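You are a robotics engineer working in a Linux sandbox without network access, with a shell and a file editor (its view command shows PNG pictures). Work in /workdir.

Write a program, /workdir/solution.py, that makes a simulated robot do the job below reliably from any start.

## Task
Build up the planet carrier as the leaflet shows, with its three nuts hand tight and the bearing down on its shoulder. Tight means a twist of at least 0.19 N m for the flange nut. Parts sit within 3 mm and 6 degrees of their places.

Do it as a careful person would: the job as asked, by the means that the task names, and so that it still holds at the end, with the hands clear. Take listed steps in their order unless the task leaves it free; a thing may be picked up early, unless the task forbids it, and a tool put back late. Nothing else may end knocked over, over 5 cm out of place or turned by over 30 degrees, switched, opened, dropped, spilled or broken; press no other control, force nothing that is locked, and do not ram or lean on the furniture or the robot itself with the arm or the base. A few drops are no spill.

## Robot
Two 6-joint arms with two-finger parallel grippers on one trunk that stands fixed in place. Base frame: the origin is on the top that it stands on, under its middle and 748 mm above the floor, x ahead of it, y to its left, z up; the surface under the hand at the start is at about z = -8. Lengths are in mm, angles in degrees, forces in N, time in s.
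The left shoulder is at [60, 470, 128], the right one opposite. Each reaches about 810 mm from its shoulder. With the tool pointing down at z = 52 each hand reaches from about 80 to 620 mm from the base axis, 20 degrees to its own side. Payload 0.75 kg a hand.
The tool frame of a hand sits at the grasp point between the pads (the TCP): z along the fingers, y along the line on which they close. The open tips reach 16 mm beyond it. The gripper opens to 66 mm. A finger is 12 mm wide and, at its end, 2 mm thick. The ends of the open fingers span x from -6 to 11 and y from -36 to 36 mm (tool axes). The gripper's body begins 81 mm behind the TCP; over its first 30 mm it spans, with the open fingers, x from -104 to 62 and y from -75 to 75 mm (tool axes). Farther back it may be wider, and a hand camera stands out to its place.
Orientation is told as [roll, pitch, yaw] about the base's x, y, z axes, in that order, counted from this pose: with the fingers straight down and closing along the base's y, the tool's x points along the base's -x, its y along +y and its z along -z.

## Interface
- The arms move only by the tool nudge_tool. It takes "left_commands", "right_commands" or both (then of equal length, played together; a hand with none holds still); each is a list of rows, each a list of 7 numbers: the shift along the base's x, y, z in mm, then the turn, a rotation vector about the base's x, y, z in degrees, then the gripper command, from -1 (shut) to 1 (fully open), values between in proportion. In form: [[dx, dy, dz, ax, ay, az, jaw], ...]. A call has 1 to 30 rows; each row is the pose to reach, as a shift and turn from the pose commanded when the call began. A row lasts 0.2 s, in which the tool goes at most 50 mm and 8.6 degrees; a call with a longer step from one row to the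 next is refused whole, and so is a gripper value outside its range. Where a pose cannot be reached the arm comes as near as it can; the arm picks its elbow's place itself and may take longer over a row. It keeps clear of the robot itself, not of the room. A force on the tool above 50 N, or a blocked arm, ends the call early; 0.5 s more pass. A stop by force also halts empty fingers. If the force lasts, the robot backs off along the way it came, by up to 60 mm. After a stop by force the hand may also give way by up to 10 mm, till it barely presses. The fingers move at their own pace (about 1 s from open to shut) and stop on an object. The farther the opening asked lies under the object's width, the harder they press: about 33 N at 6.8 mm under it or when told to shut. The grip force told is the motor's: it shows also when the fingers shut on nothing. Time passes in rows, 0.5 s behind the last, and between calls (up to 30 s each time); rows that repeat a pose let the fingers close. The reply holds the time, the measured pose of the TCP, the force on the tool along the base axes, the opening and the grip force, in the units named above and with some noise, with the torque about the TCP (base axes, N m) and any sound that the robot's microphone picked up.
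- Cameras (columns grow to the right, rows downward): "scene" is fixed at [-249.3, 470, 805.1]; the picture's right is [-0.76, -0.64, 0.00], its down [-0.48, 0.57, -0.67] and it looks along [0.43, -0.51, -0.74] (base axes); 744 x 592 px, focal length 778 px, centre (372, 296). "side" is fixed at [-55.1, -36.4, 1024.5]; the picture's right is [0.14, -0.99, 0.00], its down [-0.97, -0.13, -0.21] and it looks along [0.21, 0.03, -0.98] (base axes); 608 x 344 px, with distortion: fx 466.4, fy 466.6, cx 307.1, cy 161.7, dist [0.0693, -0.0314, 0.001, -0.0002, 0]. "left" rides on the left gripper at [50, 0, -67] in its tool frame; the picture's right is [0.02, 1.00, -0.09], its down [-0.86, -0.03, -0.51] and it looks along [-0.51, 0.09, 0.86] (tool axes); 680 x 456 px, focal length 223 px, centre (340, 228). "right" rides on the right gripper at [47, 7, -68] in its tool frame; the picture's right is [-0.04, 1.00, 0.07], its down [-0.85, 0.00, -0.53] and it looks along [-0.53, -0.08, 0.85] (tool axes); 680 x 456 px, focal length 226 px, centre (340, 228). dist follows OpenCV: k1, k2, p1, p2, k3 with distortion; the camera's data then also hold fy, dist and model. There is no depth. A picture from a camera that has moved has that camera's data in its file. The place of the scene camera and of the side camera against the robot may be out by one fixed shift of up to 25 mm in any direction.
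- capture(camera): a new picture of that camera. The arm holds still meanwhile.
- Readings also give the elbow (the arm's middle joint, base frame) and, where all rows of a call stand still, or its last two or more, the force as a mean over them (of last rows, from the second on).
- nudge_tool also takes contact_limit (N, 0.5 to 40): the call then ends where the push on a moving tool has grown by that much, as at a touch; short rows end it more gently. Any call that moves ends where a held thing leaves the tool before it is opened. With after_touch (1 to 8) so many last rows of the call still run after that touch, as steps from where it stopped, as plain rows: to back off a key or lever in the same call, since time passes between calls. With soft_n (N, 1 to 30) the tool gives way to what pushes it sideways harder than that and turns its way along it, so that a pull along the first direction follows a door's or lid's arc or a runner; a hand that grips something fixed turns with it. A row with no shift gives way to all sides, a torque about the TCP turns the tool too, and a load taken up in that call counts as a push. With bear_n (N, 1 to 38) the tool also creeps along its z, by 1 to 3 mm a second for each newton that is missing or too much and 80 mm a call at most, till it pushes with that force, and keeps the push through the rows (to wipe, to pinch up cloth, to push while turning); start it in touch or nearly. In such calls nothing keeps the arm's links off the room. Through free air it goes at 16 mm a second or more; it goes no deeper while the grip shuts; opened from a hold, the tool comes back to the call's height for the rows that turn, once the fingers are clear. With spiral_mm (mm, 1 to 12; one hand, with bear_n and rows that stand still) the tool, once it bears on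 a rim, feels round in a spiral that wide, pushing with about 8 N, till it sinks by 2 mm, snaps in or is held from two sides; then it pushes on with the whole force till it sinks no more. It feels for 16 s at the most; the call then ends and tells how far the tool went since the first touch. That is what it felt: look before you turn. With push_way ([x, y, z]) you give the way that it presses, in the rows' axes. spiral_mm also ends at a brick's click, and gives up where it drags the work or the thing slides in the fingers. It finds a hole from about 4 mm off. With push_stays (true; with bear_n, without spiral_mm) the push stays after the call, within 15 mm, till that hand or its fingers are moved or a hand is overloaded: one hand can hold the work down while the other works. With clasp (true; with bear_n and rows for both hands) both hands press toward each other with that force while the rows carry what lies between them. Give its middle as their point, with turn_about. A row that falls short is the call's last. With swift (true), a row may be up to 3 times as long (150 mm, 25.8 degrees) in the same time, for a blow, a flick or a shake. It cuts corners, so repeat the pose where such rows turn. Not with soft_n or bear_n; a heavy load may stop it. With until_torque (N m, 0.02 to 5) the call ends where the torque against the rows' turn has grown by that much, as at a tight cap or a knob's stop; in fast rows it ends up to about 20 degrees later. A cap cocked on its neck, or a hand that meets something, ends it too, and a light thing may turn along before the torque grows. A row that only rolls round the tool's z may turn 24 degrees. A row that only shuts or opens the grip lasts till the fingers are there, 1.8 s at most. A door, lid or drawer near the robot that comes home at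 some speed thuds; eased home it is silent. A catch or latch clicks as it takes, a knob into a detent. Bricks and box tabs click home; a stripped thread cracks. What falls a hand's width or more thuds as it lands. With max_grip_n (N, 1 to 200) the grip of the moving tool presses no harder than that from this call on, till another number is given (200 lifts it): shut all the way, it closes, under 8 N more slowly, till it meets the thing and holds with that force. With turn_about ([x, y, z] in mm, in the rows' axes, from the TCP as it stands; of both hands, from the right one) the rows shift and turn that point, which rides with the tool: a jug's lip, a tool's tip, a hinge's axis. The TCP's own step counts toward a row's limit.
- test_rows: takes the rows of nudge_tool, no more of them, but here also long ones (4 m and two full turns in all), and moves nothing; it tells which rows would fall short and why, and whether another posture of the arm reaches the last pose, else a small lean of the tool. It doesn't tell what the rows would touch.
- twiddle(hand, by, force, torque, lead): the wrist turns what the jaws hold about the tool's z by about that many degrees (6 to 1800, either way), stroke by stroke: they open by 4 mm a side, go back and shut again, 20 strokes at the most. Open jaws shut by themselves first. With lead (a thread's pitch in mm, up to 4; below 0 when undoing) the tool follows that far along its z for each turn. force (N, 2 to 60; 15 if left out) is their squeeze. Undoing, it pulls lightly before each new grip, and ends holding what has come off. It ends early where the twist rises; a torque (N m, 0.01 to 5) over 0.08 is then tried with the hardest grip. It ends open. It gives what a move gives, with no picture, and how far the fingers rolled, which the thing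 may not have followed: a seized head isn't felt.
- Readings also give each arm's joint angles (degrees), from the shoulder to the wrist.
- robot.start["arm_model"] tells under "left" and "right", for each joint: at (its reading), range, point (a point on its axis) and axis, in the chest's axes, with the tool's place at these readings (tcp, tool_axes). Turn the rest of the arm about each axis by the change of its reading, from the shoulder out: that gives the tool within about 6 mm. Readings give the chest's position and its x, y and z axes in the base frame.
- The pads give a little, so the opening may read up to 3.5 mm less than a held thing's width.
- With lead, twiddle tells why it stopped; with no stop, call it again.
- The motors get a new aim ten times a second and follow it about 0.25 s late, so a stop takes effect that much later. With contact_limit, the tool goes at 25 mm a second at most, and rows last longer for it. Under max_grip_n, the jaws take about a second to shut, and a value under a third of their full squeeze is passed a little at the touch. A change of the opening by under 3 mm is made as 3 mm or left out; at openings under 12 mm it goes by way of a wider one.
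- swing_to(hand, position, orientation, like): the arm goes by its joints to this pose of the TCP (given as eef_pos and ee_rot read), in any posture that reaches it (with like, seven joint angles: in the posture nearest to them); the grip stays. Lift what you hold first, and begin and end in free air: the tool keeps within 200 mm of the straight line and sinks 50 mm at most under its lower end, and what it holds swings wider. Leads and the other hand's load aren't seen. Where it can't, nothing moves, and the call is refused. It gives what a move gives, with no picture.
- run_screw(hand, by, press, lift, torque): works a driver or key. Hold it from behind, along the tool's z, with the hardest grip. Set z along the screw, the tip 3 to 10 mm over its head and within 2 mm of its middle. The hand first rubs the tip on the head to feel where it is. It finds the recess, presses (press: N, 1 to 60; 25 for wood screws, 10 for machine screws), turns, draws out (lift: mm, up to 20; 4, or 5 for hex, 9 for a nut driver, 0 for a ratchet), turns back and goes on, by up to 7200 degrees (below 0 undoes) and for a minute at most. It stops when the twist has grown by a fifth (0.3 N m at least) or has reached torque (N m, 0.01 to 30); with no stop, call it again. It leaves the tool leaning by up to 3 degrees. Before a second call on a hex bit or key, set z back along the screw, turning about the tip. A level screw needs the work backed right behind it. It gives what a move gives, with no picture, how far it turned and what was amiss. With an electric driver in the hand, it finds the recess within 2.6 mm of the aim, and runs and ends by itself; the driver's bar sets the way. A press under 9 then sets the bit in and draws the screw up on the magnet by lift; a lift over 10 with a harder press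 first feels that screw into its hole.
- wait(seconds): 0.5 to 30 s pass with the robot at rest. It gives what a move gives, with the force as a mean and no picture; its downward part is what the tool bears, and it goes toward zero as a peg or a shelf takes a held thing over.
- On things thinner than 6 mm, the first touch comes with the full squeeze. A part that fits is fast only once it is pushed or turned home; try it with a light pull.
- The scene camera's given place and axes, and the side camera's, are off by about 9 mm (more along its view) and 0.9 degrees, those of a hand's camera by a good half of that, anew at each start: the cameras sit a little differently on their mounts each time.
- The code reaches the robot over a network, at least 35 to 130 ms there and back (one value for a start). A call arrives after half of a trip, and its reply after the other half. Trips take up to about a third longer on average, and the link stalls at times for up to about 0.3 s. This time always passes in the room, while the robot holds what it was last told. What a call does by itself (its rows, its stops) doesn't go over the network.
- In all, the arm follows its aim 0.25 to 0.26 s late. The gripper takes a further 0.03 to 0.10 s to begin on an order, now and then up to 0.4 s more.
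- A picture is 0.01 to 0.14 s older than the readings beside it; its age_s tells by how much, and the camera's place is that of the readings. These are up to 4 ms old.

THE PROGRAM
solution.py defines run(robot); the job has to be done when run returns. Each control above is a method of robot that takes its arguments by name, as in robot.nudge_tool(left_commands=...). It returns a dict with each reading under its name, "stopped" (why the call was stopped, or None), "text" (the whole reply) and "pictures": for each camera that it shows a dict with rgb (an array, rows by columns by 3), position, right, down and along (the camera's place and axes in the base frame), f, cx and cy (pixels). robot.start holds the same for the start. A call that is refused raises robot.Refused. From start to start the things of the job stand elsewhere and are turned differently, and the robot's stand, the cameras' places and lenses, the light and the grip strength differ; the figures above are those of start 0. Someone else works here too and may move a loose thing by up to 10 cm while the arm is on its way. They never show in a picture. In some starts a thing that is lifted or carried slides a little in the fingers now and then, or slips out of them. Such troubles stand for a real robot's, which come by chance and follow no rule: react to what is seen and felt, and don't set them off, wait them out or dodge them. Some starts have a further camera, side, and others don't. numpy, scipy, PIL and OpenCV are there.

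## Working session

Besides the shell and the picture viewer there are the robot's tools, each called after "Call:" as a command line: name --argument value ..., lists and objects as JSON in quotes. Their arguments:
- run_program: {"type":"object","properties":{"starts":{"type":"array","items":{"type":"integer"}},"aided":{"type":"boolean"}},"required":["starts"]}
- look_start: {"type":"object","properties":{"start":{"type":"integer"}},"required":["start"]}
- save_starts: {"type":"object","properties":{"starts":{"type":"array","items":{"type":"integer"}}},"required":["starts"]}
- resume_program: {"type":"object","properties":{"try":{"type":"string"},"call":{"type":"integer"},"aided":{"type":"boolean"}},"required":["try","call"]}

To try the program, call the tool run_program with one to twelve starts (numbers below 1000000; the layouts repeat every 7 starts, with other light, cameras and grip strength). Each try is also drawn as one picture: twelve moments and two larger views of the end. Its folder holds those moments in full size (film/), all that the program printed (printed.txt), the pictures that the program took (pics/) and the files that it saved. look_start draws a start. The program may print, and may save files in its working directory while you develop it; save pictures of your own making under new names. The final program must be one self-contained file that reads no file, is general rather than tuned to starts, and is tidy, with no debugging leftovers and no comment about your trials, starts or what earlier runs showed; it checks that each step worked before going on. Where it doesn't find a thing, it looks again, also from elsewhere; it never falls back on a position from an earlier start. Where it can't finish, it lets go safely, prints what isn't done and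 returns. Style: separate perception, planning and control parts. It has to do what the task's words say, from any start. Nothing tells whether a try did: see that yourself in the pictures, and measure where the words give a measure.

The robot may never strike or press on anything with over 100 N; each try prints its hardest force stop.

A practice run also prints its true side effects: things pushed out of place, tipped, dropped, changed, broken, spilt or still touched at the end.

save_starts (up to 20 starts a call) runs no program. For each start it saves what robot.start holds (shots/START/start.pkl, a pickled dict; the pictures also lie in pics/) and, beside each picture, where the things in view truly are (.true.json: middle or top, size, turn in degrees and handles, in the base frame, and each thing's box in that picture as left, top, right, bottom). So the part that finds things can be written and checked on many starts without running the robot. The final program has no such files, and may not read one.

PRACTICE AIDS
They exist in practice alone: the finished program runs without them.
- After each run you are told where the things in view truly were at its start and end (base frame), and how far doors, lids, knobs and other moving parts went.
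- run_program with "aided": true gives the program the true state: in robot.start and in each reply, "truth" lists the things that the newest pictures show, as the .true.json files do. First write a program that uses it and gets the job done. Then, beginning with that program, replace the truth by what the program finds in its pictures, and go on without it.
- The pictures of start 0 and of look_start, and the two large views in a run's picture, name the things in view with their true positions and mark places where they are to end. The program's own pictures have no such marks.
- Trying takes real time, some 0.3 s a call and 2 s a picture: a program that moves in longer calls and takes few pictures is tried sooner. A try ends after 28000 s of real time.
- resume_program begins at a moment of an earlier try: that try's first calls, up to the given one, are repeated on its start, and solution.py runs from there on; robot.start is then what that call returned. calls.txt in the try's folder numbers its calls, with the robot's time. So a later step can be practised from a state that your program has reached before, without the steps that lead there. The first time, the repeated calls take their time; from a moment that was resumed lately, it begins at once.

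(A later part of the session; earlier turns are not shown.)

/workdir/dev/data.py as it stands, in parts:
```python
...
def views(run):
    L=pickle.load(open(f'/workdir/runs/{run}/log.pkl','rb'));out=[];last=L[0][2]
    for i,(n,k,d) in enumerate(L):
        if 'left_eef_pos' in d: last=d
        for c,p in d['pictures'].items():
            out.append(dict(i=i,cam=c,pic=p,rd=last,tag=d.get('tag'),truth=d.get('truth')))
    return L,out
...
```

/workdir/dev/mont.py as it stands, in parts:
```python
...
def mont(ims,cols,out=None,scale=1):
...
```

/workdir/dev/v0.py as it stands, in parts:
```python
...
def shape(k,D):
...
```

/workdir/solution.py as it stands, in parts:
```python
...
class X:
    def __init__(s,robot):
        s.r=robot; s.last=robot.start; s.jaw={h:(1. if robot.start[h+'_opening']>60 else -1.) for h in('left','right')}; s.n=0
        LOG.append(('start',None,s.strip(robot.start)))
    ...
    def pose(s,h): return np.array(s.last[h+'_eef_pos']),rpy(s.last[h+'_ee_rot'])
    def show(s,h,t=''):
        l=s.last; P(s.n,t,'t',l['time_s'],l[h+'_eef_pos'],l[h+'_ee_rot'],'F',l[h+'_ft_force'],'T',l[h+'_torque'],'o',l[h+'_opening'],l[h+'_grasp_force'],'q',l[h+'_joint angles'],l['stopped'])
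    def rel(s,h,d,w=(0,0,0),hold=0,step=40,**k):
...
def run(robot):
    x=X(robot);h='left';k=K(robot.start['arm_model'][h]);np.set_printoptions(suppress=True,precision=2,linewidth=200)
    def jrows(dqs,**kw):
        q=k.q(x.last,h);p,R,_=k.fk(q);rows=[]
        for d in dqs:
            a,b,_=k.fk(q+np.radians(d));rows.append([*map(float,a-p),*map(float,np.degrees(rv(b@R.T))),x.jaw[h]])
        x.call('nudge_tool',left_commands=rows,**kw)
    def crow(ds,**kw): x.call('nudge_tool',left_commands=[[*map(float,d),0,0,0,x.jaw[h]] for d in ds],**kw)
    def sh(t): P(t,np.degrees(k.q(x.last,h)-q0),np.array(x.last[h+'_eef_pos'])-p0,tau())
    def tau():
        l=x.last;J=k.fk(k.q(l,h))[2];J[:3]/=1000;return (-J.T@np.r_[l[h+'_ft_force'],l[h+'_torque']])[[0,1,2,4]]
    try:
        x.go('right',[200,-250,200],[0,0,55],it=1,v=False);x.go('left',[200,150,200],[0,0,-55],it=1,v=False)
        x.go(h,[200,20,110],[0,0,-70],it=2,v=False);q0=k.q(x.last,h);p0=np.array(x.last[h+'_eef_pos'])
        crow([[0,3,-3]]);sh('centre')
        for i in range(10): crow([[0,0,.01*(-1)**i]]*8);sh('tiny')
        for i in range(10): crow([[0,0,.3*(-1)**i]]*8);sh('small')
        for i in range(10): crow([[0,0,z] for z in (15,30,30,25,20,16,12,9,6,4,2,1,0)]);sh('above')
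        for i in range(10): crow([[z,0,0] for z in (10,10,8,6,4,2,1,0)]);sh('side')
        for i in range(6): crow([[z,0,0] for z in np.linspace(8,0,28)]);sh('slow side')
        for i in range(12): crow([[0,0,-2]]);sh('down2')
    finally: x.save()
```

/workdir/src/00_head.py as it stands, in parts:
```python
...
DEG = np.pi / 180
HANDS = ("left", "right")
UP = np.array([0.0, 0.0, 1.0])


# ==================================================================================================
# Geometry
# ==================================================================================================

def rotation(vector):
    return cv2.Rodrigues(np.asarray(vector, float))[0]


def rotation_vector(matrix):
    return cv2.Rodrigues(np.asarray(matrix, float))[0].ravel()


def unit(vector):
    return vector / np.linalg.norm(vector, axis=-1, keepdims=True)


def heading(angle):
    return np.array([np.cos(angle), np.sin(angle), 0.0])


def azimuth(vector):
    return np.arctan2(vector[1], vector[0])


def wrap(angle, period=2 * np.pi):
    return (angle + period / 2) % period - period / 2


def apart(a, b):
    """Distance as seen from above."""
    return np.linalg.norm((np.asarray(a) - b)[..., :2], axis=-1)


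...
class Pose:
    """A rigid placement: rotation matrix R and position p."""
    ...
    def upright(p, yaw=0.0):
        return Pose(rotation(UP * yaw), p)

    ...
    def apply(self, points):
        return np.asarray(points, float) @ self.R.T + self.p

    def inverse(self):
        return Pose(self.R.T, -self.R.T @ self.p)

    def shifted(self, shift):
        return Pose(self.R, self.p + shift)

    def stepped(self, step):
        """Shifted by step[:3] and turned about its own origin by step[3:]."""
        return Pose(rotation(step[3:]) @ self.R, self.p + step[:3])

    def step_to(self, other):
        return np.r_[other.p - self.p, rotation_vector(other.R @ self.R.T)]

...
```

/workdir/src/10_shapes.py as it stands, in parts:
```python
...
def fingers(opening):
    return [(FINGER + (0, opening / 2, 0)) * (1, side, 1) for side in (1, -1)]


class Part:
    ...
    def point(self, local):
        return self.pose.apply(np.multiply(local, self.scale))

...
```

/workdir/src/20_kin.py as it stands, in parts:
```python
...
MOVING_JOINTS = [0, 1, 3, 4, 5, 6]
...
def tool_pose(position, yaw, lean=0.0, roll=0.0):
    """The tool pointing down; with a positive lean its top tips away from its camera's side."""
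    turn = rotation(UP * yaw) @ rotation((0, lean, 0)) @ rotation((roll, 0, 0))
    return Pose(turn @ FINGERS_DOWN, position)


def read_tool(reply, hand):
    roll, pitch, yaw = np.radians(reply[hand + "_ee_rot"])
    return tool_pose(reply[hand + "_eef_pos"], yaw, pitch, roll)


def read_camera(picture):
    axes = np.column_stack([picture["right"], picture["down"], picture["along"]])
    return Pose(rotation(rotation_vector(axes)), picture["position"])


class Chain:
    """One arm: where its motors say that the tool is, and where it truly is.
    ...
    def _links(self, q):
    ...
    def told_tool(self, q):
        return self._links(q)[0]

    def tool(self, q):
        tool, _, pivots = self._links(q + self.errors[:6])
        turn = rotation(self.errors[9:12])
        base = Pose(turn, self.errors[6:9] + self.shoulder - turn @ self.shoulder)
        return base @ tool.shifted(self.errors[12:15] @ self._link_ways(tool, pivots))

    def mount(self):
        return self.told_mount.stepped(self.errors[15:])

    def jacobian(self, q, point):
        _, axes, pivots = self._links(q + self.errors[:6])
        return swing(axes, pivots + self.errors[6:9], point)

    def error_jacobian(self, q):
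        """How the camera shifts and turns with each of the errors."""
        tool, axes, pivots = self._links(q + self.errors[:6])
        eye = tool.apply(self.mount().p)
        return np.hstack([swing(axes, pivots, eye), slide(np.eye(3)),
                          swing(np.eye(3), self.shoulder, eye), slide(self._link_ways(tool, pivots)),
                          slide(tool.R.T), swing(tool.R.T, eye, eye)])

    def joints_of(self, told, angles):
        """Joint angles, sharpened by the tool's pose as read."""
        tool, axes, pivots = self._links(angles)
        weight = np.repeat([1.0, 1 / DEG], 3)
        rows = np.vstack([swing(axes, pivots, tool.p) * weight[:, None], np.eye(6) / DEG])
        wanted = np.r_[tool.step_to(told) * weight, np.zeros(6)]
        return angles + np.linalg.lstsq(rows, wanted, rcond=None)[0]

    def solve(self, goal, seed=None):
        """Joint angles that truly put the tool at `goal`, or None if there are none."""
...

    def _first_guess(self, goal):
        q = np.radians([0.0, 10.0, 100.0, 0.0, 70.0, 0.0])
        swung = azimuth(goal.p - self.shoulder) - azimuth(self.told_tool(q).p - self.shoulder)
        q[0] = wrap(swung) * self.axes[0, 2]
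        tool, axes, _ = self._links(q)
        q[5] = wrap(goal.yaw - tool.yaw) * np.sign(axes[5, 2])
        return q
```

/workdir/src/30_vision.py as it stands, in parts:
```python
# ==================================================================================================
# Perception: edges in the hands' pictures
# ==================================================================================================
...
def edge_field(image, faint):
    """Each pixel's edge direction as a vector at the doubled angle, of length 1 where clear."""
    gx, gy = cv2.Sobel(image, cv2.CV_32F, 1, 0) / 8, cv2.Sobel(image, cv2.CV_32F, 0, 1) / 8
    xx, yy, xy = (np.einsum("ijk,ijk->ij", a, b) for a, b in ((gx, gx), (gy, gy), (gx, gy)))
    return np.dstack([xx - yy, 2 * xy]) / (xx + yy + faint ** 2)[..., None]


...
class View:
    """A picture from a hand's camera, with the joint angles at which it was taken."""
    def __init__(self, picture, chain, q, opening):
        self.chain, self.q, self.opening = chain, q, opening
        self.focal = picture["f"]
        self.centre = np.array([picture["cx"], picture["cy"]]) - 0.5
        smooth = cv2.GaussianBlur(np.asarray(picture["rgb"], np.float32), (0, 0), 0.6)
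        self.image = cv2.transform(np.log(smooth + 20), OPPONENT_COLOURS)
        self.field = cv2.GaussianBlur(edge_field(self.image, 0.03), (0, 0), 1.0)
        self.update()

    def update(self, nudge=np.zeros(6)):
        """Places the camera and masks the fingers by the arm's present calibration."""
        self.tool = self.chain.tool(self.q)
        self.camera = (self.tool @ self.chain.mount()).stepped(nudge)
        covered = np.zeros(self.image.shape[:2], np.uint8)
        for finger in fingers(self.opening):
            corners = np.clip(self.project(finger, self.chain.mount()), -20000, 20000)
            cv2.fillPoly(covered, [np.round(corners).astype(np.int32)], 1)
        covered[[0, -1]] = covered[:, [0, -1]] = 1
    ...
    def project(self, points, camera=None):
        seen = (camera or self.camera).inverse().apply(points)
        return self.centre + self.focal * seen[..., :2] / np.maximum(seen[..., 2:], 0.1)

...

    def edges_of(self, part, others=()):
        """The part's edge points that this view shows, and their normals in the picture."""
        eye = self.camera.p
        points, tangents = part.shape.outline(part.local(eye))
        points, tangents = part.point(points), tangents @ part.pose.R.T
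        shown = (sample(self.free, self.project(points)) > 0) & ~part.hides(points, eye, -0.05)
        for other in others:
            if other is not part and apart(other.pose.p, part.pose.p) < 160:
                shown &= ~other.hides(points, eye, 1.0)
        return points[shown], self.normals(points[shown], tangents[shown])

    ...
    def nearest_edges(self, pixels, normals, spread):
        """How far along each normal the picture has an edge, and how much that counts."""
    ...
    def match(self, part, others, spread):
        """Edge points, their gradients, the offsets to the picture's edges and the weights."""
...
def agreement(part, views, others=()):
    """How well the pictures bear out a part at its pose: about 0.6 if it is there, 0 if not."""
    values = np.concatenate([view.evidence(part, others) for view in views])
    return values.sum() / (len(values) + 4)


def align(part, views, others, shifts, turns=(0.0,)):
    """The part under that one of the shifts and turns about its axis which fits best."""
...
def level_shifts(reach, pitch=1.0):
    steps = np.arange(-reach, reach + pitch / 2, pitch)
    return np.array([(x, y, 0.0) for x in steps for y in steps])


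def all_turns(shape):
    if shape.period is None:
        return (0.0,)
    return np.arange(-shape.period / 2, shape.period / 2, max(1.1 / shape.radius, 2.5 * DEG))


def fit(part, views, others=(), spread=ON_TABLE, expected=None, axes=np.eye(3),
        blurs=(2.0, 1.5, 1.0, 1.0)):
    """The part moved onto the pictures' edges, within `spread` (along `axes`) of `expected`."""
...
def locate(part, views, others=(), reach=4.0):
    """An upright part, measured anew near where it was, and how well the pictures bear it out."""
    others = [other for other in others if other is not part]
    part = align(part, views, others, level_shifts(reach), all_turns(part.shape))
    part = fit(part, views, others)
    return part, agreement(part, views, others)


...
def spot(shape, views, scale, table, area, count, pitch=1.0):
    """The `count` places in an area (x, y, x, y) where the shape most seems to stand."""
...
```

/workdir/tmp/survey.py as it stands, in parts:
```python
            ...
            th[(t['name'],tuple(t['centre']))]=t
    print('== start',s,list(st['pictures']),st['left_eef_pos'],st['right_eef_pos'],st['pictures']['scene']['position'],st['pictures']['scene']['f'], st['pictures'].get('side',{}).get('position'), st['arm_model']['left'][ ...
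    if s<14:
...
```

```bash
cd /workdir && python3 - <<'E'
import re
s=open('src/30_vision.py').read()
s=s.replace('''        self.field = cv2.GaussianBlur(edge_field(self.image, 0.03), (0, 0), 1.0)
        self.update()

    def update(self, nudge=np.zeros(6)):
        """Places the camera and masks the fingers by the arm's present calibration."""
        self.tool = self.chain.tool(self.q)
        self.camera = (self.tool @ self.chain.mount()).stepped(nudge)
        covered = np.zeros(self.image.shape[:2], np.uint8)
        for finger in fingers(self.opening):
            corners = np.clip(self.project(finger, self.chain.mount()), -20000, 20000)
''','''        self.field = cv2.GaussianBlur(edge_field(self.image, 0.03), (0, 0), 1.0)
        self.tool, self.camera = chain.tool(q), chain.camera(q)
        covered = np.zeros(self.image.shape[:2], np.uint8)
        for finger in fingers(opening):
            corners = np.clip(self.project(finger, chain.mount()), -20000, 20000)
''')
open('src/30_vision.py','w').write(s)
s=open('src/20_kin.py').read()
s=s.replace('''    def jacobian(self, q, point):''','''    def camera(self, q):
        return self.tool(q) @ self.mount()

    def jacobian(self, q, point):''')
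open('src/20_kin.py','w').write(s)
E
cat > src/40_scene.py <<'E'
# ==================================================================================================
# Perception: the scene, and the arms' calibration on it
# ==================================================================================================

VIEW_SPREAD = np.repeat([0.25, 0.05 * DEG], 3)
UNCALIBRATED = np.repeat([20.0, 5 * DEG], 3)
WORK_AREA = (-60.0, -520.0, 400.0, 520.0)
SEEN = 0.3


def camera_rows(points, gradient, eye):
    """Pixels that edge points move along their normals when the camera shifts and turns."""
    return -np.c_[gradient, np.cross(points - eye, gradient)]


def finger_edges(opening):
    points, tangents = [], []
    for finger in fingers(opening):
        for first, last, count in FINGER_EDGES:
            points.append(np.linspace(finger[first], finger[last], count + 2)[1:-1])
            tangents.append(np.tile(unit(finger[last] - finger[first]), (count, 1)))
    return np.vstack(points), np.vstack(tangents)


def fit_freely(part, view, reach):
    """A big part as one view shows it, whose camera may be far from where it is thought to be."""
    level = level_shifts(reach, 2.0)
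    rises = np.arange(-(reach // 8), reach // 8 + 1) * 4.0
    shifts = np.vstack([level + unit(view.camera.p - part.pose.p) * rise for rise in rises])
    turns = all_turns(part.shape) if reach < 8 else np.radians([0, -3, 3, -6, 6])
    part = align(part, [view], (), shifts, turns)
    part = fit(part, [view], spread=UNCALIBRATED, blurs=(4, 3, 3, 2, 2, 1.5, 1, 1))
    return part, agreement(part, [view])


class Scene:
    """What is known: the table's height, the kit's size, the parts and the arms' errors."""

    def __init__(self, chains):
        self.chains = list(chains)
        self.table, self.scale, self.parts = -8.0, 1.0, []
        for chain in self.chains:
            chain.errors[:] = 0

    def all(self, shape):
        return [part for part in self.parts if part.shape is shape]

    @property
    def carrier(self):
        return self.all(CARRIER)[0]

    def discover_carrier(self, view):
        """Looks for the carrier in one view of an arm that need not be calibrated."""
        trials = [fit_freely(part, view, 2.0)
                  for scale in np.arange(0.86, 1.16, 0.03)
                  for part in spot(CARRIER, [view], scale, self.table, WORK_AREA, 2, pitch=2.0)]
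        part, score = max(trials, key=lambda trial: trial[1], default=(None, 0))
        if score < SEEN:
            return False
        self.scale = part.scale
        self.parts = [part.at(Pose.upright(np.r_[part.pose.p[:2], self.table], part.pose.yaw))]
        view.camera = self.carrier.pose @ part.pose.inverse() @ view.camera
        return True

    def register(self, view):
        """Places a view's camera by the carrier; False if the view does not show it."""
        best, best_score = None, SEEN
        for reach in (8.0, 32.0):
            part, score = fit_freely(self.carrier, view, reach)
            if score > best_score:
                best, best_score = part, score
            if score > 0.5:
                break
        if best:
            view.camera = self.carrier.pose @ best.pose.inverse() @ view.camera
        return best is not None

    def misfit(self, view):
        """How far the carrier seems to shift if the camera is put where the arm's model has it."""
        seen = view.camera.inverse().apply(self.carrier.pose.p)
        return np.linalg.norm(view.chain.camera(view.q).apply(seen) - self.carrier.pose.p)

    def adjust(self, views, blurs):
        """Bundle adjustment: fits the cameras, the arms' errors and the scene to all views."""
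        spread = np.concatenate([Chain.ERROR_SPREAD] * len(self.chains) + [(8.0, 0.08)]
                                + [(30.0, 30.0, 0.5)] * len(self.parts))
        for blur in blurs:
            state = np.concatenate([chain.errors for chain in self.chains]
                                   + [(self.table + 8, self.scale - 1), [0] * 3 * len(self.parts)])
            normal, right, solved = np.diag(spread ** -2.0), -state / spread ** 2, []
            for view in views:
                system = self._equations(view, blur, len(spread))
                system = system.T @ system
                solved.append(np.linalg.solve(system[:6, :6], system[:6, 6:]))
                reduced = system[6:-1, 6:] - system[6:-1, :6] @ solved[-1]
                normal, right = normal + reduced[:, :-1], right + reduced[:, -1]
            step = np.linalg.solve(normal, right)
            for view, camera in zip(views, solved):
                view.camera = view.camera.stepped(camera @ np.r_[-step, 1])
            self._apply(step)

    def _equations(self, view, blur, count):
        """Weighted rows of one view: its camera's step, the common unknowns, the wanted value."""
        errors = len(Chain.ERROR_SPREAD)
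        own, common = 6 + errors * self.chains.index(view.chain), 6 + errors * len(self.chains)
        tie = np.zeros((6, count + 7))
        tie[:, :6] = np.eye(6)
        tie[:, own:own + errors] = -view.chain.error_jacobian(view.q)
        tie[:, -1] = view.camera.step_to(view.chain.camera(view.q))
        blocks = [tie / VIEW_SPREAD[:, None]]

        mount, (points, tangents) = view.chain.mount(), finger_edges(view.opening)
        normals = view.normals(points, tangents, mount)
        offset, weight = view.nearest_edges(view.project(points, mount), normals, 2 * blur)
        rows = np.zeros((len(points), count + 7))
        gradient = view.gradient(points, normals, mount)
        rows[:, own + errors - 6:own + errors] = camera_rows(points, gradient, mount.p)
        rows[:, -1] = offset
        blocks.append(rows * np.sqrt(0.005 * weight)[:, None])

        for index, part in enumerate(self.parts):
            matched = view.faces(part) and view.match(part, self.parts, blur)
            if matched and (len(self.parts) == 1 or agreement(part, [view], self.parts) > 0.2):
                points, gradient, offset, weight = matched
                arms, first = points - part.pose.p, common + 2 + 3 * index
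                rows = np.zeros((len(points), count + 7))
                rows[:, :6] = camera_rows(points, gradient, view.camera.p)
                rows[:, common] = gradient[:, 2]
                rows[:, common + 1] = (gradient * arms).sum(1) / self.scale * (index == 0)
                rows[:, first:first + 3] = np.c_[gradient[:, :2], np.cross(arms, gradient)[:, 2]]
                rows[:, -1] = offset
                blocks.append(rows * np.sqrt(weight)[:, None])
        return np.vstack(blocks)

    def _apply(self, step):
        for chain in self.chains:
            chain.errors, step = chain.errors + step[:len(chain.errors)], step[len(chain.errors):]
        self.table, self.scale = self.table + step[0], self.scale + step[1]
        for part, (x, y, turn) in zip(self.parts, step[2:].reshape(-1, 3)):
            part.pose, part.scale = part.pose.stepped(np.r_[x, y, step[0], 0, 0, turn]), self.scale

    def detect(self, shape, views, count, area=WORK_AREA):
        """Up to `count` parts of a shape that stand on the table and are not yet in the scene."""
        trials = []
        for part in spot(shape, views, self.scale, self.table, area, 3 * len(self.parts) + 6):
            if self._has_room(part, self.parts):
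                near = [view for view in views if view.faces(part)]
                trials += [locate(part, near, self.parts, 2.0)] if near else []
        found = []
        for part, score in sorted(trials, key=lambda trial: -trial[1]):
            if score > SEEN and len(found) < count and self._has_room(part, found):
                found.append(part)
        return found

    @staticmethod
    def _has_room(part, others):
        return all(apart(part.pose.p, other.pose.p) > part.radius + other.radius - 5
                   for other in others)


E
python3 - <<'E'
s=open('/workdir/src/30_vision.py').read()
s=s.replace('''    def edges_of(self, part, others=()):''','''    def faces(self, part):
        """Whether the part lies in the picture and steeply enough below the camera."""
        pixel = self.project(part.pose.p)
        inside = (np.abs(pixel - self.centre) < self.centre + part.radius).all()
        return inside and unit(self.camera.p - part.pose.p)[2] > 0.6

    def edges_of(self, part, others=()):''')
open('/workdir/src/30_vision.py','w').write(s)
E
cat > dev/build.sh <<'E'
#!/bin/bash
# build.sh [extra dev files...] : src/*.py (+extras) -> solution.py ; lib.py always holds src only
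cd /workdir
cat src/*.py > dev/lib.py
cat dev/lib.py "$@" > solution.py
python3 -m py_compile solution.py && rm -rf __pycache__
E
chmod +x dev/build.sh; dev/build.sh
cat > tmp/t1.py <<'E'
import sys,time; sys.path.insert(0,'/workdir/dev')
from lib import *; from data import views
np.set_printoptions(precision=2,suppress=True,linewidth=200)
for run in sys.argv[1:]:
    L,V=views(run); st=L[0][2]
    ch={h:Chain(st['arm_model'][h],st['chest position']) for h in HANDS}
    for h in HANDS: ch[h].told_mount=read_tool(st,h).inverse()@read_camera(st['pictures'][h])
    def mk(v):
        h=v['cam'];q=ch[h].joints_of(read_tool(v['rd'],h),np.radians(v['rd'][h+'_joint angles'])[MOVING_JOINTS])
        return View(v['pic'],ch[h],q,v['rd'][h+'_opening'])
    S=Scene(ch.values()); W=[];t=time.time()
    for v in V:
        if v['tag']!='carrier': continue
        w=mk(v)
        ok=S.register(w) if S.parts else S.discover_carrier(w)
        if not ok: print('fail',v['i']); continue
        m=S.misfit(w);W.append(w); S.adjust(W,(1.5,))
        print(round(m,1),end=' ')
    S.adjust(W,(3,2,1.5,1,1))
    print('\n',run,round(time.time()-t,1),'s scale',S.scale*132,S.table,S.carrier.pose.p,np.array([S.misfit(w) for w in W]).max())
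    for h in HANDS: print(ch[h].errors/np.repeat([DEG,DEG,1,DEG,1,1,DEG],3))
E
python3 tmp/t1.py 004_start0 004_start3 004_start4 004_start12
```

```text
6.6 1.4 2.8 0.5 2.1 1.5 0.6 0.8 1.0 1.0 1.4 0.8 0.7 0.6 0.2 0.7 6.3 1.5 0.9 0.5 0.2 0.4 0.8 0.1 0.4 0.3 0.7 0.2 0.3 0.1 0.2 0.7 
 004_start0 5.5 s scale 141.6813239715601 -8.081792904013014 [179.77 -39.84  -8.08] 1.2648110105700363
[-0.11 -0.03 -0.54 -0.74  2.61 -2.66  0.97  0.11 -0.21 -0.33  0.6   0.06 -0.07 -0.21  0.35 -1.32 -0.21 -2.73 -0.46 -0.37  0.11]
[ 0.16  0.06  0.21  0.22 -0.18 -4.94 -0.97 -0.11  0.22  0.08 -0.04  0.09 -0.08 -0.    0.18 -1.63 -2.27 -1.44 -0.43  0.01 -0.1 ]
3.1 5.4 1.8 1.0 0.8 0.6 0.4 0.9 0.2 0.9 0.1 1.0 0.5 0.3 0.3 0.6 9.6 8.0 2.5 0.1 0.8 0.9 1.0 0.4 0.5 0.6 0.5 0.5 0.3 0.4 0.4 0.6 
 004_start3 4.6 s scale 122.01128176977831 -3.9468837904866385 [202.15 -20.9   -3.95] 0.6973984253701224
[-0.2  -0.22  0.04  2.31 -1.22  5.7   0.16  1.62 -0.61 -0.43  0.29  0.11 -0.15 -0.18  0.24  0.08 -1.67  4.92  0.55  0.7  -0.03]
[ -0.15  -0.16   0.07   0.37  -0.07   0.44  -0.16  -1.62   0.04   0.29   0.33  -0.09  -0.21   0.14   0.47 -10.22   3.22   7.79  -0.13   0.18  -0.08]
2.5 3.9 2.1 2.4 0.3 0.5 0.5 0.4 0.1 0.3 0.2 0.4 0.4 0.4 0.4 0.2 19.7 5.2 0.9 0.3 0.4 0.2 0.5 0.2 0.4 0.3 0.4 0.5 0.3 0.5 0.2 0.2 
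 004_start4 6.0 s scale 125.53982385748424 -8.450660194578939 [221.98  -8.43  -8.45] 0.478517012046931
[ 0.1   0.08  0.13  1.25 -1.04  1.35  0.7  -0.66 -0.68 -0.1  -0.22 -0.06  0.13 -0.39  0.26 -2.06 -5.44  5.26  0.17 -0.23 -0.35]
[ 0.31  0.17  0.04 -3.13  1.37  1.78 -0.7   0.66  0.75  0.01  0.1   0.17 -0.05  0.09  0.22 -4.4  -3.12  4.14  0.18 -0.07  0.36]
10.0 1.8 1.4 0.7 0.4 0.9 0.4 0.7 0.2 0.5 0.7 0.8 0.3 0.6 0.7 0.6 7.6 1.9 1.3 0.6 0.8 0.4 0.6 0.5 0.7 0.2 0.3 0.6 0.2 0.5 0.4 0.1 
 004_start12 4.9 s scale 136.89253312907823 -6.769278699140696 [209.96  14.21  -6.77] 0.7114024720645351
[ 0.1  -0.19  0.35 -0.48  0.3   0.69 -0.25 -0.09  0.1  -0.37  0.35 -0.06 -0.08 -0.24  0.34  1.72 -0.48 -3.3   0.05  0.24 -0.02]
[ 0.02 -0.18  0.06  0.62  0.44  1.6   0.25  0.09 -0.28  0.18  0.26  0.01 -0.24  0.04  0.42 -0.57  3.33  7.07 -0.1  -0.24  0.12]
```

```bash
cd /workdir && cat > tmp/lay.py <<'E'
import json,glob,numpy as np,cv2,sys
sys.path.insert(0,'dev'); from mont import mont
ims=[]
for s in range(8):
    th={}
    for f in glob.glob(f'shots/{s}/pics/*.true.json'):
        for t in json.load(open(f))['things']: th[(t['name'],tuple(t.get('centre',t.get('top',[0]))))]=t
    im=np.full((400,520,3),255,np.uint8)
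    px=lambda x,y:(int(260-y*0.45),int(340-x*0.45))
    for x in range(0,700,100): cv2.line(im,px(x,600),px(x,-600),(220,220,220))
    for y in range(-500,501,100): cv2.line(im,px(-100,y),px(700,y),(220,220,220))
    cv2.circle(im,px(0,0),25,(0,0,0))
    for y in (470,-470): cv2.circle(im,px(60,y),25,(0,0,0))
    for (n,c),t in th.items():
        if 'size' not in t or len(c)<3: continue
        a=np.radians(t.get('yaw',0));sx,sy=t['size'][:2]
        if any(k in n for k in('planet','flange','carrier','bearing')):
            cv2.circle(im,px(*c[:2]),int(max(sx,sy)*.225),(200,0,0)); continue
        P=[px(c[0]+np.cos(a)*u*sx/2-np.sin(a)*v*sy/2,c[1]+np.sin(a)*u*sx/2+np.cos(a)*v*sy/2) for u,v in((1,1),(1,-1),(-1,-1),(-1,1))]
        cv2.polylines(im,[np.array(P)],True,(0,0,255)); cv2.putText(im,n[:12]+' %d'%t['size'][2],px(*c[:2]),0,.4,(0,0,0))
    cv2.putText(im,str(s),(5,20),0,.7,(0,0,0)); ims.append(im)
mont(ims,3,'tmp/a.png')
E
python3 tmp/lay.py
```

```text
(no output)
```

View /workdir/tmp/a.png

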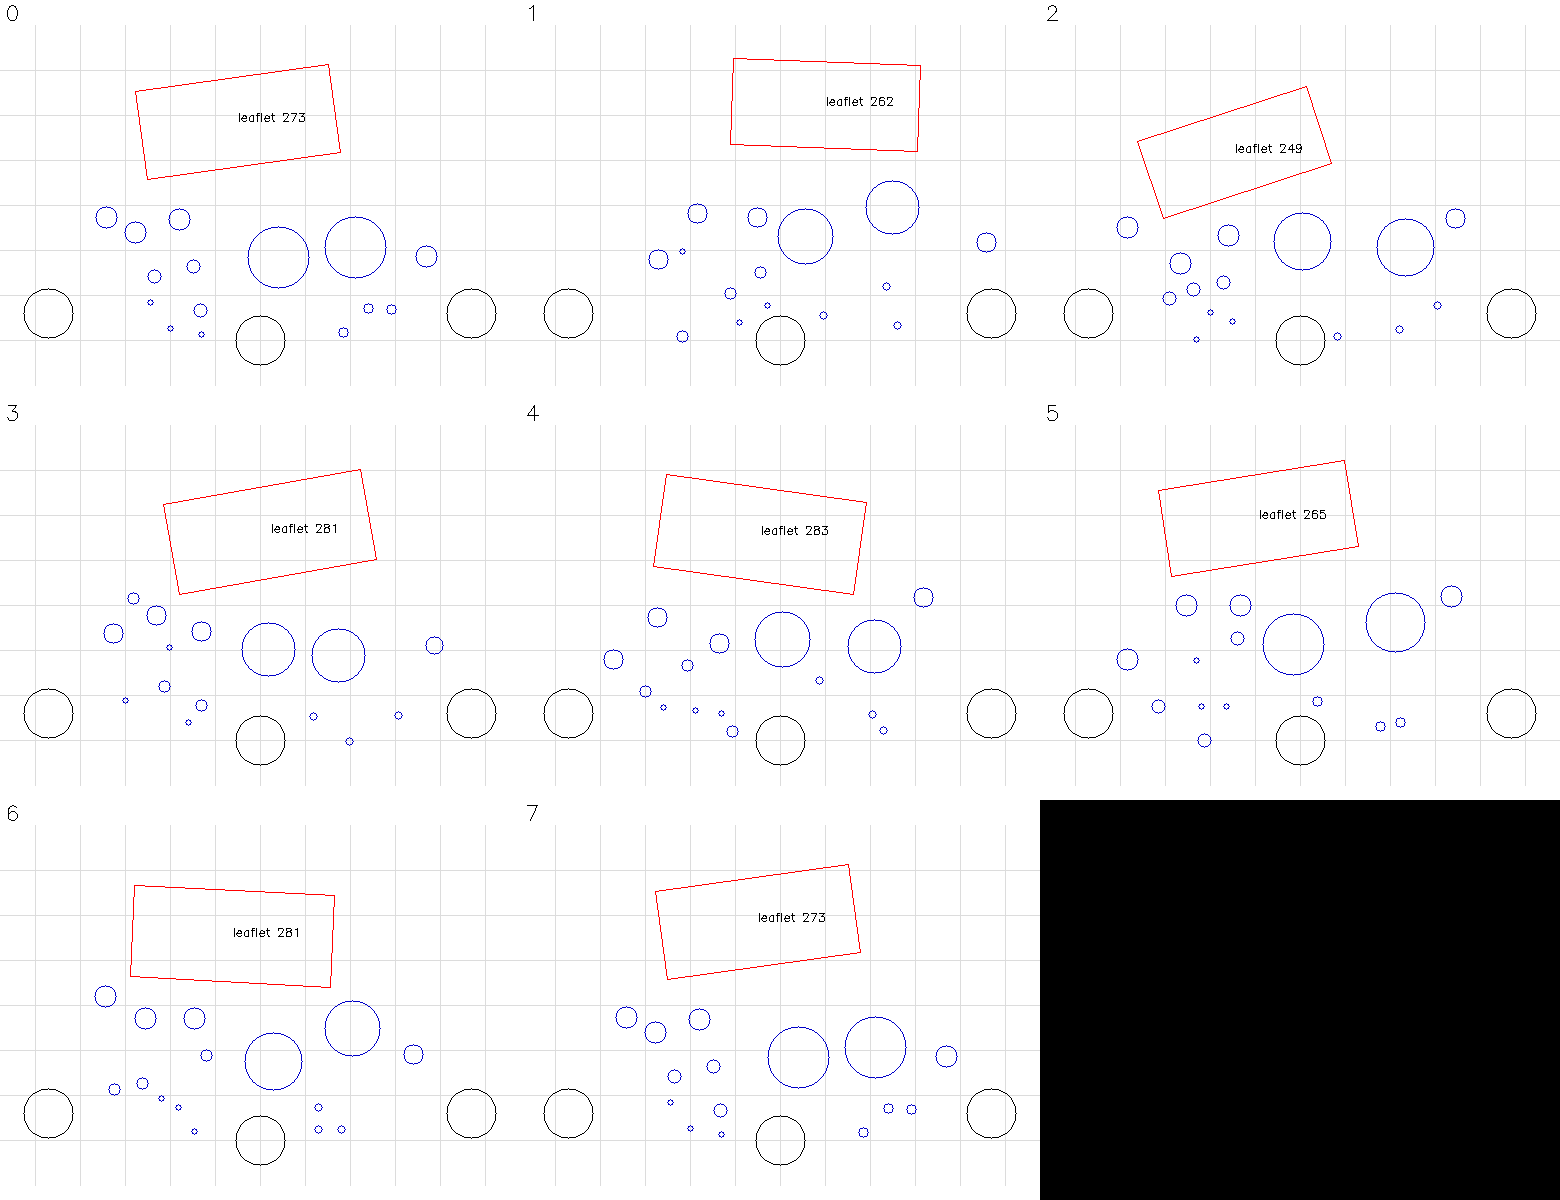

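```bash
cd /workdir && cat > src/50_plan.py <<'E'
# ==================================================================================================
# Planning
# ==================================================================================================

TRAVEL_HEIGHT = 135.0
GRIP_X = 3.0
MAST = [(0, 0, 58, 62), (0, 0, 46, 135), (-15, 0, 35, 200), (-40, 0, 35, 270), (-70, 0, 35, 340)]
FINGER_SECTIONS = np.array([(-70, -32, 24, 8, 40), (-40, -22, 20, 5, 26), (-10, -11, 14, 2, 12),
                            (16, -2, 9, 0, 2)], float)  # z, then the spans in x and in y


def box_points(xs, ys, zs):
    return np.array(list(itertools.product(xs, ys, zs)))


def finger_points():
    layers = []
    for z in np.linspace(-70, 16, 15):
        x0, x1, y0, y1 = (np.interp(z, FINGER_SECTIONS[:, 0], c) for c in FINGER_SECTIONS.T[1:])
        layers.append(box_points(np.linspace(x0, x1, 5), np.linspace(y0, y1, 3), [z]))
    return np.vstack(layers)


FINGER_POINTS = finger_points()
BODY_POINTS = np.vstack([
    box_points(np.linspace(-104, 62, 7), np.linspace(-75, 75, 7), (-81, -110)),
    box_points((-125, -50, 0, 50), (-50, 0, 50), (-150,)),
    box_points((-50, 0, 50), (-50, 0, 50), (-200,)),
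    box_points((35, 55, 75), (-22, 0, 22), (-58, -90))])


class Planner:
    """Chooses poses and routes that the arms reach and that keep clear of everything."""

    def __init__(self, scene):
        self.scene = scene

    def clearance(self, tool, opening, ignore=()):
        """The gripper's least distance from the parts, the robot's stand and the unseen room."""
        finger = FINGER_POINTS + (0, opening / 2, 0)
        points = tool.apply(np.vstack([finger, finger * (1, -1, 1), BODY_POINTS]))
        columns = list(MAST)
        for chain in self.scene.chains:
            columns += [(*chain.shoulder[:2], 110, 25), (*chain.shoulder[:2], 65, 150)]
        for part in self.scene.parts:
            if part not in ignore:
                for x, y, radius, _, top in part.shape.solids:
                    x, y, top = part.point((x, y, top))
                    columns.append((x, y, radius * part.scale, top))
        columns = np.array(columns)
        beside = apart(points[:, None, :2], columns[:, :2]) - columns[:, 2]
        return min(np.maximum(beside, points[:, 2:] - columns[:, 3]).min(), self._room(points))

    def _room(self, points):
        """The table is free among the parts; beyond them things may rise like a leaning board."""
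        around = np.array([heading(a)[:2] for a in np.arange(12) * np.pi / 6])
        free = [part.pose.p[:2] + around * (part.radius + 30) for part in self.scene.parts]
        free += [chain.shoulder[:2] + around * 200 for chain in self.scene.chains]
        hull = cv2.convexHull(np.float32(np.vstack(free)))[:, 0]
        outward = unit(np.roll(hull, -1, axis=0) - hull) @ [[0, -1], [1, 0]]
        beyond = ((points[:, None, :2] - hull) * outward).sum(axis=2).max(axis=1)
        return (0.7 * (points[:, 2] - self.scene.table) - beyond).min()

    @staticmethod
    def home(chain):
        position = np.array([190.0, 0.62 * chain.shoulder[1], 200.0])
        return tool_pose(position, azimuth(position - chain.shoulder))

    def viewpoint(self, chain, target, height, turn=0.0, lean=0.0, roll=0.0):
        """A tool pose whose camera sees `target`; `turn` counts from the way the arm points."""
        yaw = azimuth(target - chain.shoulder) + turn
        tool = tool_pose((0, 0, self.scene.table + height), yaw, lean, roll)
        camera = tool @ chain.mount()
        sight = camera.R @ (0, -0.35, 1)
        seen = camera.p + sight * (self.scene.table - camera.p[2]) / sight[2]
        return tool.shifted((target - seen) * (1, 1, 0))

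    def is_safe(self, chain, tool, opening, margin=12.0):
        return chain.solve(tool) is not None and self.clearance(tool, opening) > margin

    def calibration_poses(self, chain):
        """Views of the carrier in which each wrist joint takes several angles."""
        variants = itertools.cycle([(150, 5, 0), (105, -8, 14), (125, 20, -14), (100, 0, 0),
                                    (135, 16, 16), (115, -6, -16)])
        poses = [self.viewpoint(chain, self.scene.carrier.pose.p, height, *np.radians([turn, *tilt]))
                 for turn, (height, *tilt) in zip(np.linspace(-120, 120, 16), variants)]
        return [pose for pose in poses if self.is_safe(chain, pose, 66.0)]

    def survey_poses(self, chain, targets, turn=0.0):
        """For each target the lowest safe view from above."""
        poses = []
        for target in targets:
            choices = (self.viewpoint(chain, np.r_[target, 0], height, turn + more * DEG, 12 * DEG)
                       for height in (140, 180, 220) for more in (0, 40, -40, 80, -80))
            poses += itertools.islice((p for p in choices if self.is_safe(chain, p, 66.0)), 1)
        return poses

    def route(self, chain, q, goal, opening):
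        """Waypoints from the present pose up, across and down to the goal."""
        level = self.scene.table + TRAVEL_HEIGHT
        start, end = (pose.shifted(UP * max(level - pose.p[2], 0)) for pose in (chain.tool(q), goal))
        higher = [pose.shifted(UP * max(level + 60 - pose.p[2], 0)) for pose in (start, end)]
        best, best_clearance = None, -np.inf
        for between in ([], higher, [self.home(chain)], [higher[0], self.home(chain), higher[1]]):
            waypoints = [start, *between, end]
            path = chain.path(q, waypoints + [goal], 40.0, 8 * DEG)
            if path:
                tools = [tool for tool in map(chain.tool, path) if tool.p[2] > level - 1]
                clearance = min(self.clearance(tool, opening) for tool in tools)
                if clearance > best_clearance + 2:
                    best, best_clearance = waypoints + [goal], clearance
                if clearance > 15:
                    break
        if best is None:
            raise Failure("the arm has no way there")
        return best

    @staticmethod
    def grip_pose(part, tips, yaw, lean=0.0):
        """The tool around an upright part, its fingertips `tips` above the part's foot."""
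        tool = tool_pose((0, 0, 0), yaw, lean)
        middle = part.point((0, 0, tips)) + UP * (5 + 5 * abs(lean))
        return tool.shifted(middle - tool.apply((GRIP_X, 0, FINGER_TIP - 5)))


E
python3 - <<'E'
s=open('/workdir/src/20_kin.py').read()
s=s.replace('''    def _first_guess(self, goal):''','''    def path(self, q, waypoints, stride, turn):
        """Joint angles along straight lines through the waypoints; None if one is out of reach."""
        path = []
        for goal in waypoints:
            start, end = self.tool(q), self.solve(goal)
            if end is None:
                return None
            spun = (end - q)[[0, 5]] @ np.sign(self._links(q)[1][[0, 5], 2])
            spun += wrap(goal.yaw - start.yaw - spun)
            tipped = rotation_vector(rotation(-UP * spun) @ goal.R @ start.R.T)
            count = 1 + int(max(np.linalg.norm(goal.p - start.p) / stride,
                                np.linalg.norm(tipped + UP * spun) / turn))
            for share in np.arange(1, count) / count:
                pose = Pose(rotation(UP * spun * share) @ rotation(tipped * share) @ start.R,
                            start.p + share * (goal.p - start.p))
                blend = q + share * (end - q)
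                on_line = self.solve(pose, blend)
                path.append(blend if on_line is None else on_line)
            path.append(end)
            q = end
        return path

    def _first_guess(self, goal):''')
s=s.replace("with a positive lean its top tips away from its camera's side.","a positive lean turns its camera's view downward.")
open('/workdir/src/20_kin.py','w').write(s)
s=open('/workdir/src/00_head.py').read()
s=s.replace('''UP = np.array([0.0, 0.0, 1.0])
''','''UP = np.array([0.0, 0.0, 1.0])


class Failure(Exception):
    """A step did not work."""
''')
open('/workdir/src/00_head.py','w').write(s)
E
cat > src/60_arm.py <<'E'
# ==================================================================================================
# Control
# ==================================================================================================

WIDE_OPEN = 66.0


class Arm:
    """Moves one arm.  Its joints are soft and stick, so it is steered by what they read."""

    SLACK = np.radians([0.2, 0.45, 0.2, 0.1, 0.1, 0.15])  # how far an aim leads a joint that moves
    STIFFNESS = np.array([80e3, 80e3, 80e3, 10e3, 10e3, 10e3])  # N mm per radian

    def __init__(self, robot, hand):
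        self.robot, self.hand = robot, hand
        self.chain = Chain(robot.start["arm_model"][hand], robot.start["chest position"])
        self._read(robot.start)
        self.aim, self.play = self.q.copy(), np.zeros(6)
        self.asked_opening = WIDE_OPEN
        self.chain.told_mount = self.told.inverse() @ read_camera(robot.start["pictures"][hand])

    def _read(self, reply):
        self.told = read_tool(reply, self.hand)
        angles = np.radians(reply[self.hand + "_joint angles"])[MOVING_JOINTS]
        self.q = self.chain.joints_of(self.told, angles)
        self.opening = reply[self.hand + "_opening"]
        self.force = np.array(reply[self.hand + "_ft_force"])
        self.stopped = reply["stopped"]

    @property
    def tool(self):
        return self.chain.tool(self.q)

    def look(self):
        picture = self.robot.capture(camera=self.hand)["pictures"][self.hand]
        self.q = self.chain.joints_of(read_camera(picture) @ self.chain.told_mount.inverse(), self.q)
        return View(picture, self.chain, self.q, self.opening)

    def _send(self, aims, **options):
        """One call that leads the arm through the given joint aims."""
        start, before = self.chain.told_tool(self.aim), self.q
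        steps = [start.step_to(self.chain.told_tool(aim)) for aim in aims]
        jaw = 2 * self.asked_opening / WIDE_OPEN - 1
        rows = [np.round(np.r_[step[:3], step[3:] / DEG, jaw], 4).tolist() for step in steps]
        self._read(self.robot.nudge_tool(**{self.hand + "_commands": rows}, **options))
        moved = self.q - before
        lead = np.clip(self.play + aims[-1] - self.aim - moved, -self.SLACK, self.SLACK)
        self.play = np.where(np.abs(moved) > 0.05 * DEG, np.sign(moved) * self.SLACK, lead)
        self.aim = aims[-1].copy()

    def glide(self, waypoints, stride=35.0):
        """Moves along straight lines through the waypoints, and ends within some mm of the last."""
        path = self.chain.path(self.aim, waypoints, stride, 7.5 * DEG)
        if path is None:
            raise Failure("a pose is out of reach")
        path.append(path[-1])
        for chunk in np.array_split(path, 1 + len(path) // 22):
            self._send(chunk)
            if self.stopped:
                self.aim = self.q.copy()
                raise Failure("the %s arm was stopped: %s" % (self.hand, self.stopped))
        self.play = np.clip(self.aim - self.q, -self.SLACK, self.SLACK)

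    def step(self, goal):
        """One small correction toward the goal."""
        wanted = self.chain.solve(goal, self.q)
        if wanted is None:
            raise Failure("a pose is out of reach")
        miss = wanted - self.q
        lead = np.clip(miss / (0.04 * DEG), -1, 1) * self.SLACK
        self._send([self.aim + miss + lead - self.play] * 2)

    def settle(self, goal, tolerance, tries=8):
        """Corrects until the tool is within `tolerance` of the goal as seen from above."""
        for _ in range(tries):
            miss = self.tool.step_to(goal)
            if np.hypot(*miss[:2]) < tolerance and abs(miss[2]) < 1.5 + tolerance:
                return
            self.step(goal)

    def set_opening(self, opening):
        self.asked_opening = min(opening, WIDE_OPEN)
        self._send([self.aim] * 3)


E
cat > dev/dev.py <<'E'


# ---- dev harness ----
import pickle, time, os, sys, traceback
np.set_printoptions(precision=2,suppress=True,linewidth=220)
LOG=[];NPIC=[0]
def P(*a): print(*a,file=open("dbg.txt","a"))
class Spy:
    def __init__(s,r):
        s._r=r; s.start=r.start; s.Refused=r.Refused; s.n=0; s.truth=None; LOG.append(('start',None,s._strip(r.start)))
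    def _strip(s,r):
        d={k:v for k,v in r.items() if k!='pictures'}
        d['pictures']={c:dict(p) for c,p in (r.get('pictures') or {}).items()}
        return d
    def __getattr__(s,name):
        def f(**k):
            r=getattr(s._r,name)(**k); s.n+=1; LOG.append((name,k,s._strip(r))); s.last=r
            if r.get('truth'): s.truth=r['truth']
            return r
        return f
_vi=View.__init__
def _vinit(s,picture,*a):
    _vi(s,picture,*a); s.rgb=np.asarray(picture['rgb']); s.n=len(LOG)-1
View.__init__=_vinit
def draw(view,parts,name,k=2):
    im=cv2.resize(np.ascontiguousarray(view.rgb[...,::-1]),None,fx=k,fy=k,interpolation=cv2.INTER_CUBIC)
    for p in parts:
        pts,_=view.edges_of(p,parts)
        if len(pts):
            for u in (view.project(pts)+.5)*k-.5: cv2.circle(im,tuple(int(v) for v in np.round(u*8)),8,(0,255,0),-1,cv2.LINE_AA,3)
    os.makedirs('ov',exist_ok=True); cv2.imwrite(f'ov/{view.n:04d}_{name}.jpg',im)
def errs(ch): return ch.errors/np.repeat([DEG,DEG,1,DEG,1,1,DEG],3)
def run(robot):
    spy=Spy(robot)
    try: main(spy)
    except Exception: P(traceback.format_exc()); print(traceback.format_exc()[-400:])
    finally: pickle.dump(LOG,open('log.pkl','wb'))
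E
cat > dev/m1.py <<'E'
def travel(arm,pl,goal): arm.glide(pl.route(arm.chain,arm.aim,goal,arm.opening))
def setup(robot):
    arms=[Arm(robot,h) for h in HANDS]; S=Scene(a.chain for a in arms); pl=Planner(S)
    for a in arms: a.glide([pl.home(a.chain)])
    W=[]
    for a in arms:
        if not S.parts:
            travel(a,pl,pl.viewpoint(a.chain,np.array([200.,0,0]),200,0,10*DEG)); v=a.look(); P('disc',S.discover_carrier(v)); W.append(v)
        poses=pl.calibration_poses(a.chain); P(len(poses))
        for p in poses:
            a.glide([p]); v=a.look(); ok=S.register(v); P(ok,S.misfit(v))
            if ok: W.append(v); S.adjust(W,(1.5,))
        S.adjust(W,(3,2,1.5,1))
        sg=np.sign(a.chain.shoulder[1])
        T=[(x,sg*y) for x,y in[(280,110),(170,110),(50,120),(50,230),(160,230),(280,230),(290,360),(270,450),(180,350),(80,320)]]
        a.survey=[]
        for p in pl.survey_poses(a.chain,T):
            travel(a,pl,p); a.survey.append(a.look()); P('survey',p.p,p.yaw/DEG)
        travel(a,pl,pl.home(a.chain))
    V=arms[0].survey+arms[1].survey
    t=time.time()
    for sh,n in KIT.items():
        if sh is not CARRIER:
            f=S.detect(sh,V,n); S.parts+=f
            for p in f: P(sh.name,p.pose.p,round(agreement(p,[v for v in V if v.faces(p)],S.parts),2))
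    P('t',time.time()-t); S.adjust(W+V,(2,1.5,1,1)); P('t',time.time()-t,S.scale*132,S.table)
    for a in arms: P(errs(a.chain))
    P(np.array([S.misfit(w) for w in W]))
    for v in W+V: draw(v,S.parts,'s')
    pickle.dump(([(a.chain.errors,a.chain.told_mount.R,a.chain.told_mount.p,a.aim) for a in arms],S.table,S.scale,[(p.shape.name,p.pose.R,p.pose.p) for p in S.parts],robot.start['arm_model']),open('state.pkl','wb'))
    print(len(S.parts),'parts',robot.n,'calls')
    return arms,S,pl
def main(robot): setup(robot)
E
dev/build.sh dev/dev.py dev/m1.py
```

```text
(no output)
```

Call:
run_program --starts '[3]' --aided true

```text
start 3: the program ran to its end; ended at 126 s after 104 calls; force stops 0; side effects: none; picture: runs/007_start3/film.png
truly, at the start (base frame, mm): planet pin middle [206.0, 202.0, 16.0], turned -106.0 degrees; flanged bush middle [77.0, 130.0, 7.0], turned -111.0 degrees; planet gear middle [242.0, 130.0, 6.0], turned -89.0 degrees; planet pin middle [38.0, 158.0, 16.0], turned -100.0 degrees; flanged bush middle [118.0, 213.0, 7.0], turned -64.0 degrees; planet gear middle [277.0, 230.0, 6.0], turned -96.0 degrees; planet pin middle [87.0, 299.0, 16.0], turned -85.0 degrees; flanged bush middle [315.0, 282.0, 7.0], turned -97.0 degrees; planet gear middle [236.0, 326.0, 6.0], turned -74.0 degrees; carrier cover middle [188.0, -174.0, 14.0], turned -88.0 degrees; blue-sealed bearing middle [209.0, -387.0, 1.0], turned -74.0 degrees; flange nut middle [53.0, -119.0, 2.0], turned -112.0 degrees; flange nut middle [-4.0, -199.0, 2.0], turned -67.0 degrees; flange nut middle [55.0, -308.0, 2.0], turned -83.0 degrees; leaflet middle [462.0, -23.0, 136.0], turned -80.0 degrees; planet carrier middle [201.0, -19.0,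 24.0], turned -67.0 degrees
truly, at the end (base frame, mm): planet pin middle [206.0, 202.0, 16.0], turned -106.0 degrees; flanged bush middle [77.0, 130.0, 7.0], turned -111.0 degrees; planet gear middle [242.0, 130.0, 6.0], turned -89.0 degrees; planet pin middle [38.0, 158.0, 16.0], turned -100.0 degrees; flanged bush middle [118.0, 213.0, 7.0], turned -64.0 degrees; planet gear middle [277.0, 230.0, 6.0], turned -96.0 degrees; planet pin middle [87.0, 299.0, 16.0], turned -85.0 degrees; flanged bush middle [315.0, 282.0, 7.0], turned -97.0 degrees; planet gear middle [236.0, 326.0, 6.0], turned -74.0 degrees; carrier cover middle [188.0, -174.0, 14.0], turned -88.0 degrees; blue-sealed bearing middle [209.0, -387.0, 1.0], turned -74.0 degrees; flange nut middle [53.0, -119.0, 2.0], turned -112.0 degrees; flange nut middle [-4.0, -199.0, 2.0], turned -67.0 degrees; flange nut middle [55.0, -308.0, 2.0], turned -83.0 degrees; planet carrier middle [201.0, -19.0, 24.0], turned -67.0 degrees; leaflet middle [462.0, -23.0, 136.0], turned -80.0 degrees
15 parts 104 calls
```

```bash
cd /workdir; grep -v '^True' runs/007_start3/dbg.txt | cut -c1-200; ls runs/007_start3/ov | tr '\n' ' '
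```

```text
disc True
13
survey [286.69  97.5  136.41] 81.4224855459599
survey [181.43 101.61 136.41] 106.98637661948675
survey [ 63.7  116.35 136.41] 128.3638901641525
survey [ 57.99 218.29 136.41] 87.61504855119784
survey [172.19 222.77 136.41] 112.61139224913241
survey [288.96 219.01 136.41] 92.49855819311443
survey [295.11 346.78 136.41] 74.41976436819527
survey [279.35 439.34 136.41] 94.5326307284106
survey [194.03 347.95 136.41] 134.97613670295704
survey [ 89.9  309.85 136.41] 97.58964264597589
15
survey [ 282.92 -112.73  136.66] -121.4366485481445
survey [ 173.51 -111.91  136.66] -106.99527222448403
survey [  52.57 -123.06  136.66] -128.36295548578087
survey [  53.95 -230.64  136.66] -87.61306256196318
survey [ 163.31 -232.25  136.66] -112.62834366520255
survey [ 283.88 -230.98  136.66] -92.5223413477523
survey [ 293.99 -359.73  136.66] -74.46031215008888
survey [ 273.84 -451.12  136.66] -94.58670764000105
survey [ 182.2  -353.34  136.66] -135.02388319141082
survey [  83.78 -321.32  136.66] -97.59965064666594
cover [ 189.72 -175.03   -2.85] 0.82
bearing [ 209.38 -388.2    -3.63] 0.92
gear [238.29 320.92  -4.49] 0.41
gear [277.53 224.77  -4.21] 0.38
gear [242.75 125.65  -3.34] 0.32
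bush [119.02 209.96  -4.46] 0.7
bush [ 78.06 127.87  -3.93] 0.65
bush [317.04 276.2   -4.41] 0.65
nut [  55.92 -308.29   -3.41] 0.87
nut [  55.32 -120.23   -3.1 ] 0.87
nut [  -2.71 -198.86   -3.32] 0.87
pin [ 38.8  156.09  -3.91] 0.77
pin [206.97 197.33  -4.19] 0.71
pin [ 88.9  295.88  -4.22] 0.7
t 20.53374171257019
t 22.531050205230713 122.55003508247088 -3.4397039366042415
[-0.3  -0.42 -0.02  2.3  -1.15  5.55  0.17  2.02 -0.92 -0.17  0.28  0.17  0.68  0.34  0.29  0.76 -1.36  4.06  0.48  0.62  0.14]
[ -0.24  -0.33  -0.05   0.32   0.09   0.54  -0.18  -2.04   0.28   0.01   0.38  -0.14   0.28   0.75   0.18 -10.06   3.13   7.27  -0.23   0.12  -0.11]
[0.21 0.26 0.19 0.23 0.36 0.25 0.23 0.18 0.2  0.15 0.17 0.42 0.31 0.29 0.06 0.5  0.37 0.14 0.32 0.2  0.2  0.17 0.23 0.18 0.22 0.35 0.2  0.24 0.27]
0004_s.jpg 0006_s.jpg 0008_s.jpg 0010_s.jpg 0012_s.jpg 0014_s.jpg 0016_s.jpg 0018_s.jpg 0020_s.jpg 0022_s.jpg 0024_s.jpg 0026_s.jpg 0028_s.jpg 0030_s.jpg 0033_s.jpg 0035_s.jpg 0037_s.jpg 0039_s.jpg 0041_s.jpg 0043_s.jpg 0045_s.jpg 0047_s.jpg 0049_s.jpg 0051_s.jpg 0054_s.jpg 0056_s.jpg 0058_s.jpg 0060_s.jpg 0062_s.jpg 0064_s.jpg 0066_s.jpg 0068_s.jpg 0070_s.jpg 0072_s.jpg 0074_s.jpg 0076_s.jpg 0078_s.jpg 0080_s.jpg 0082_s.jpg 0085_s.jpg 0087_s.jpg 0089_s.jpg 0091_s.jpg 0093_s.jpg 0095_s.jpg 0097_s.jpg 0099_s.jpg 0101_s.jpg 0103_s.jpg 
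```

```bash
cd /workdir && python3 - <<'E'
import cv2,sys
sys.path.insert(0,'dev'); from mont import mont
ims=[cv2.imread(f'runs/007_start3/ov/{n:04d}_s.jpg')[:560] for n in (43,87)]
mont(ims,1,'tmp/a.png')
E
```

```text
(no output)
```

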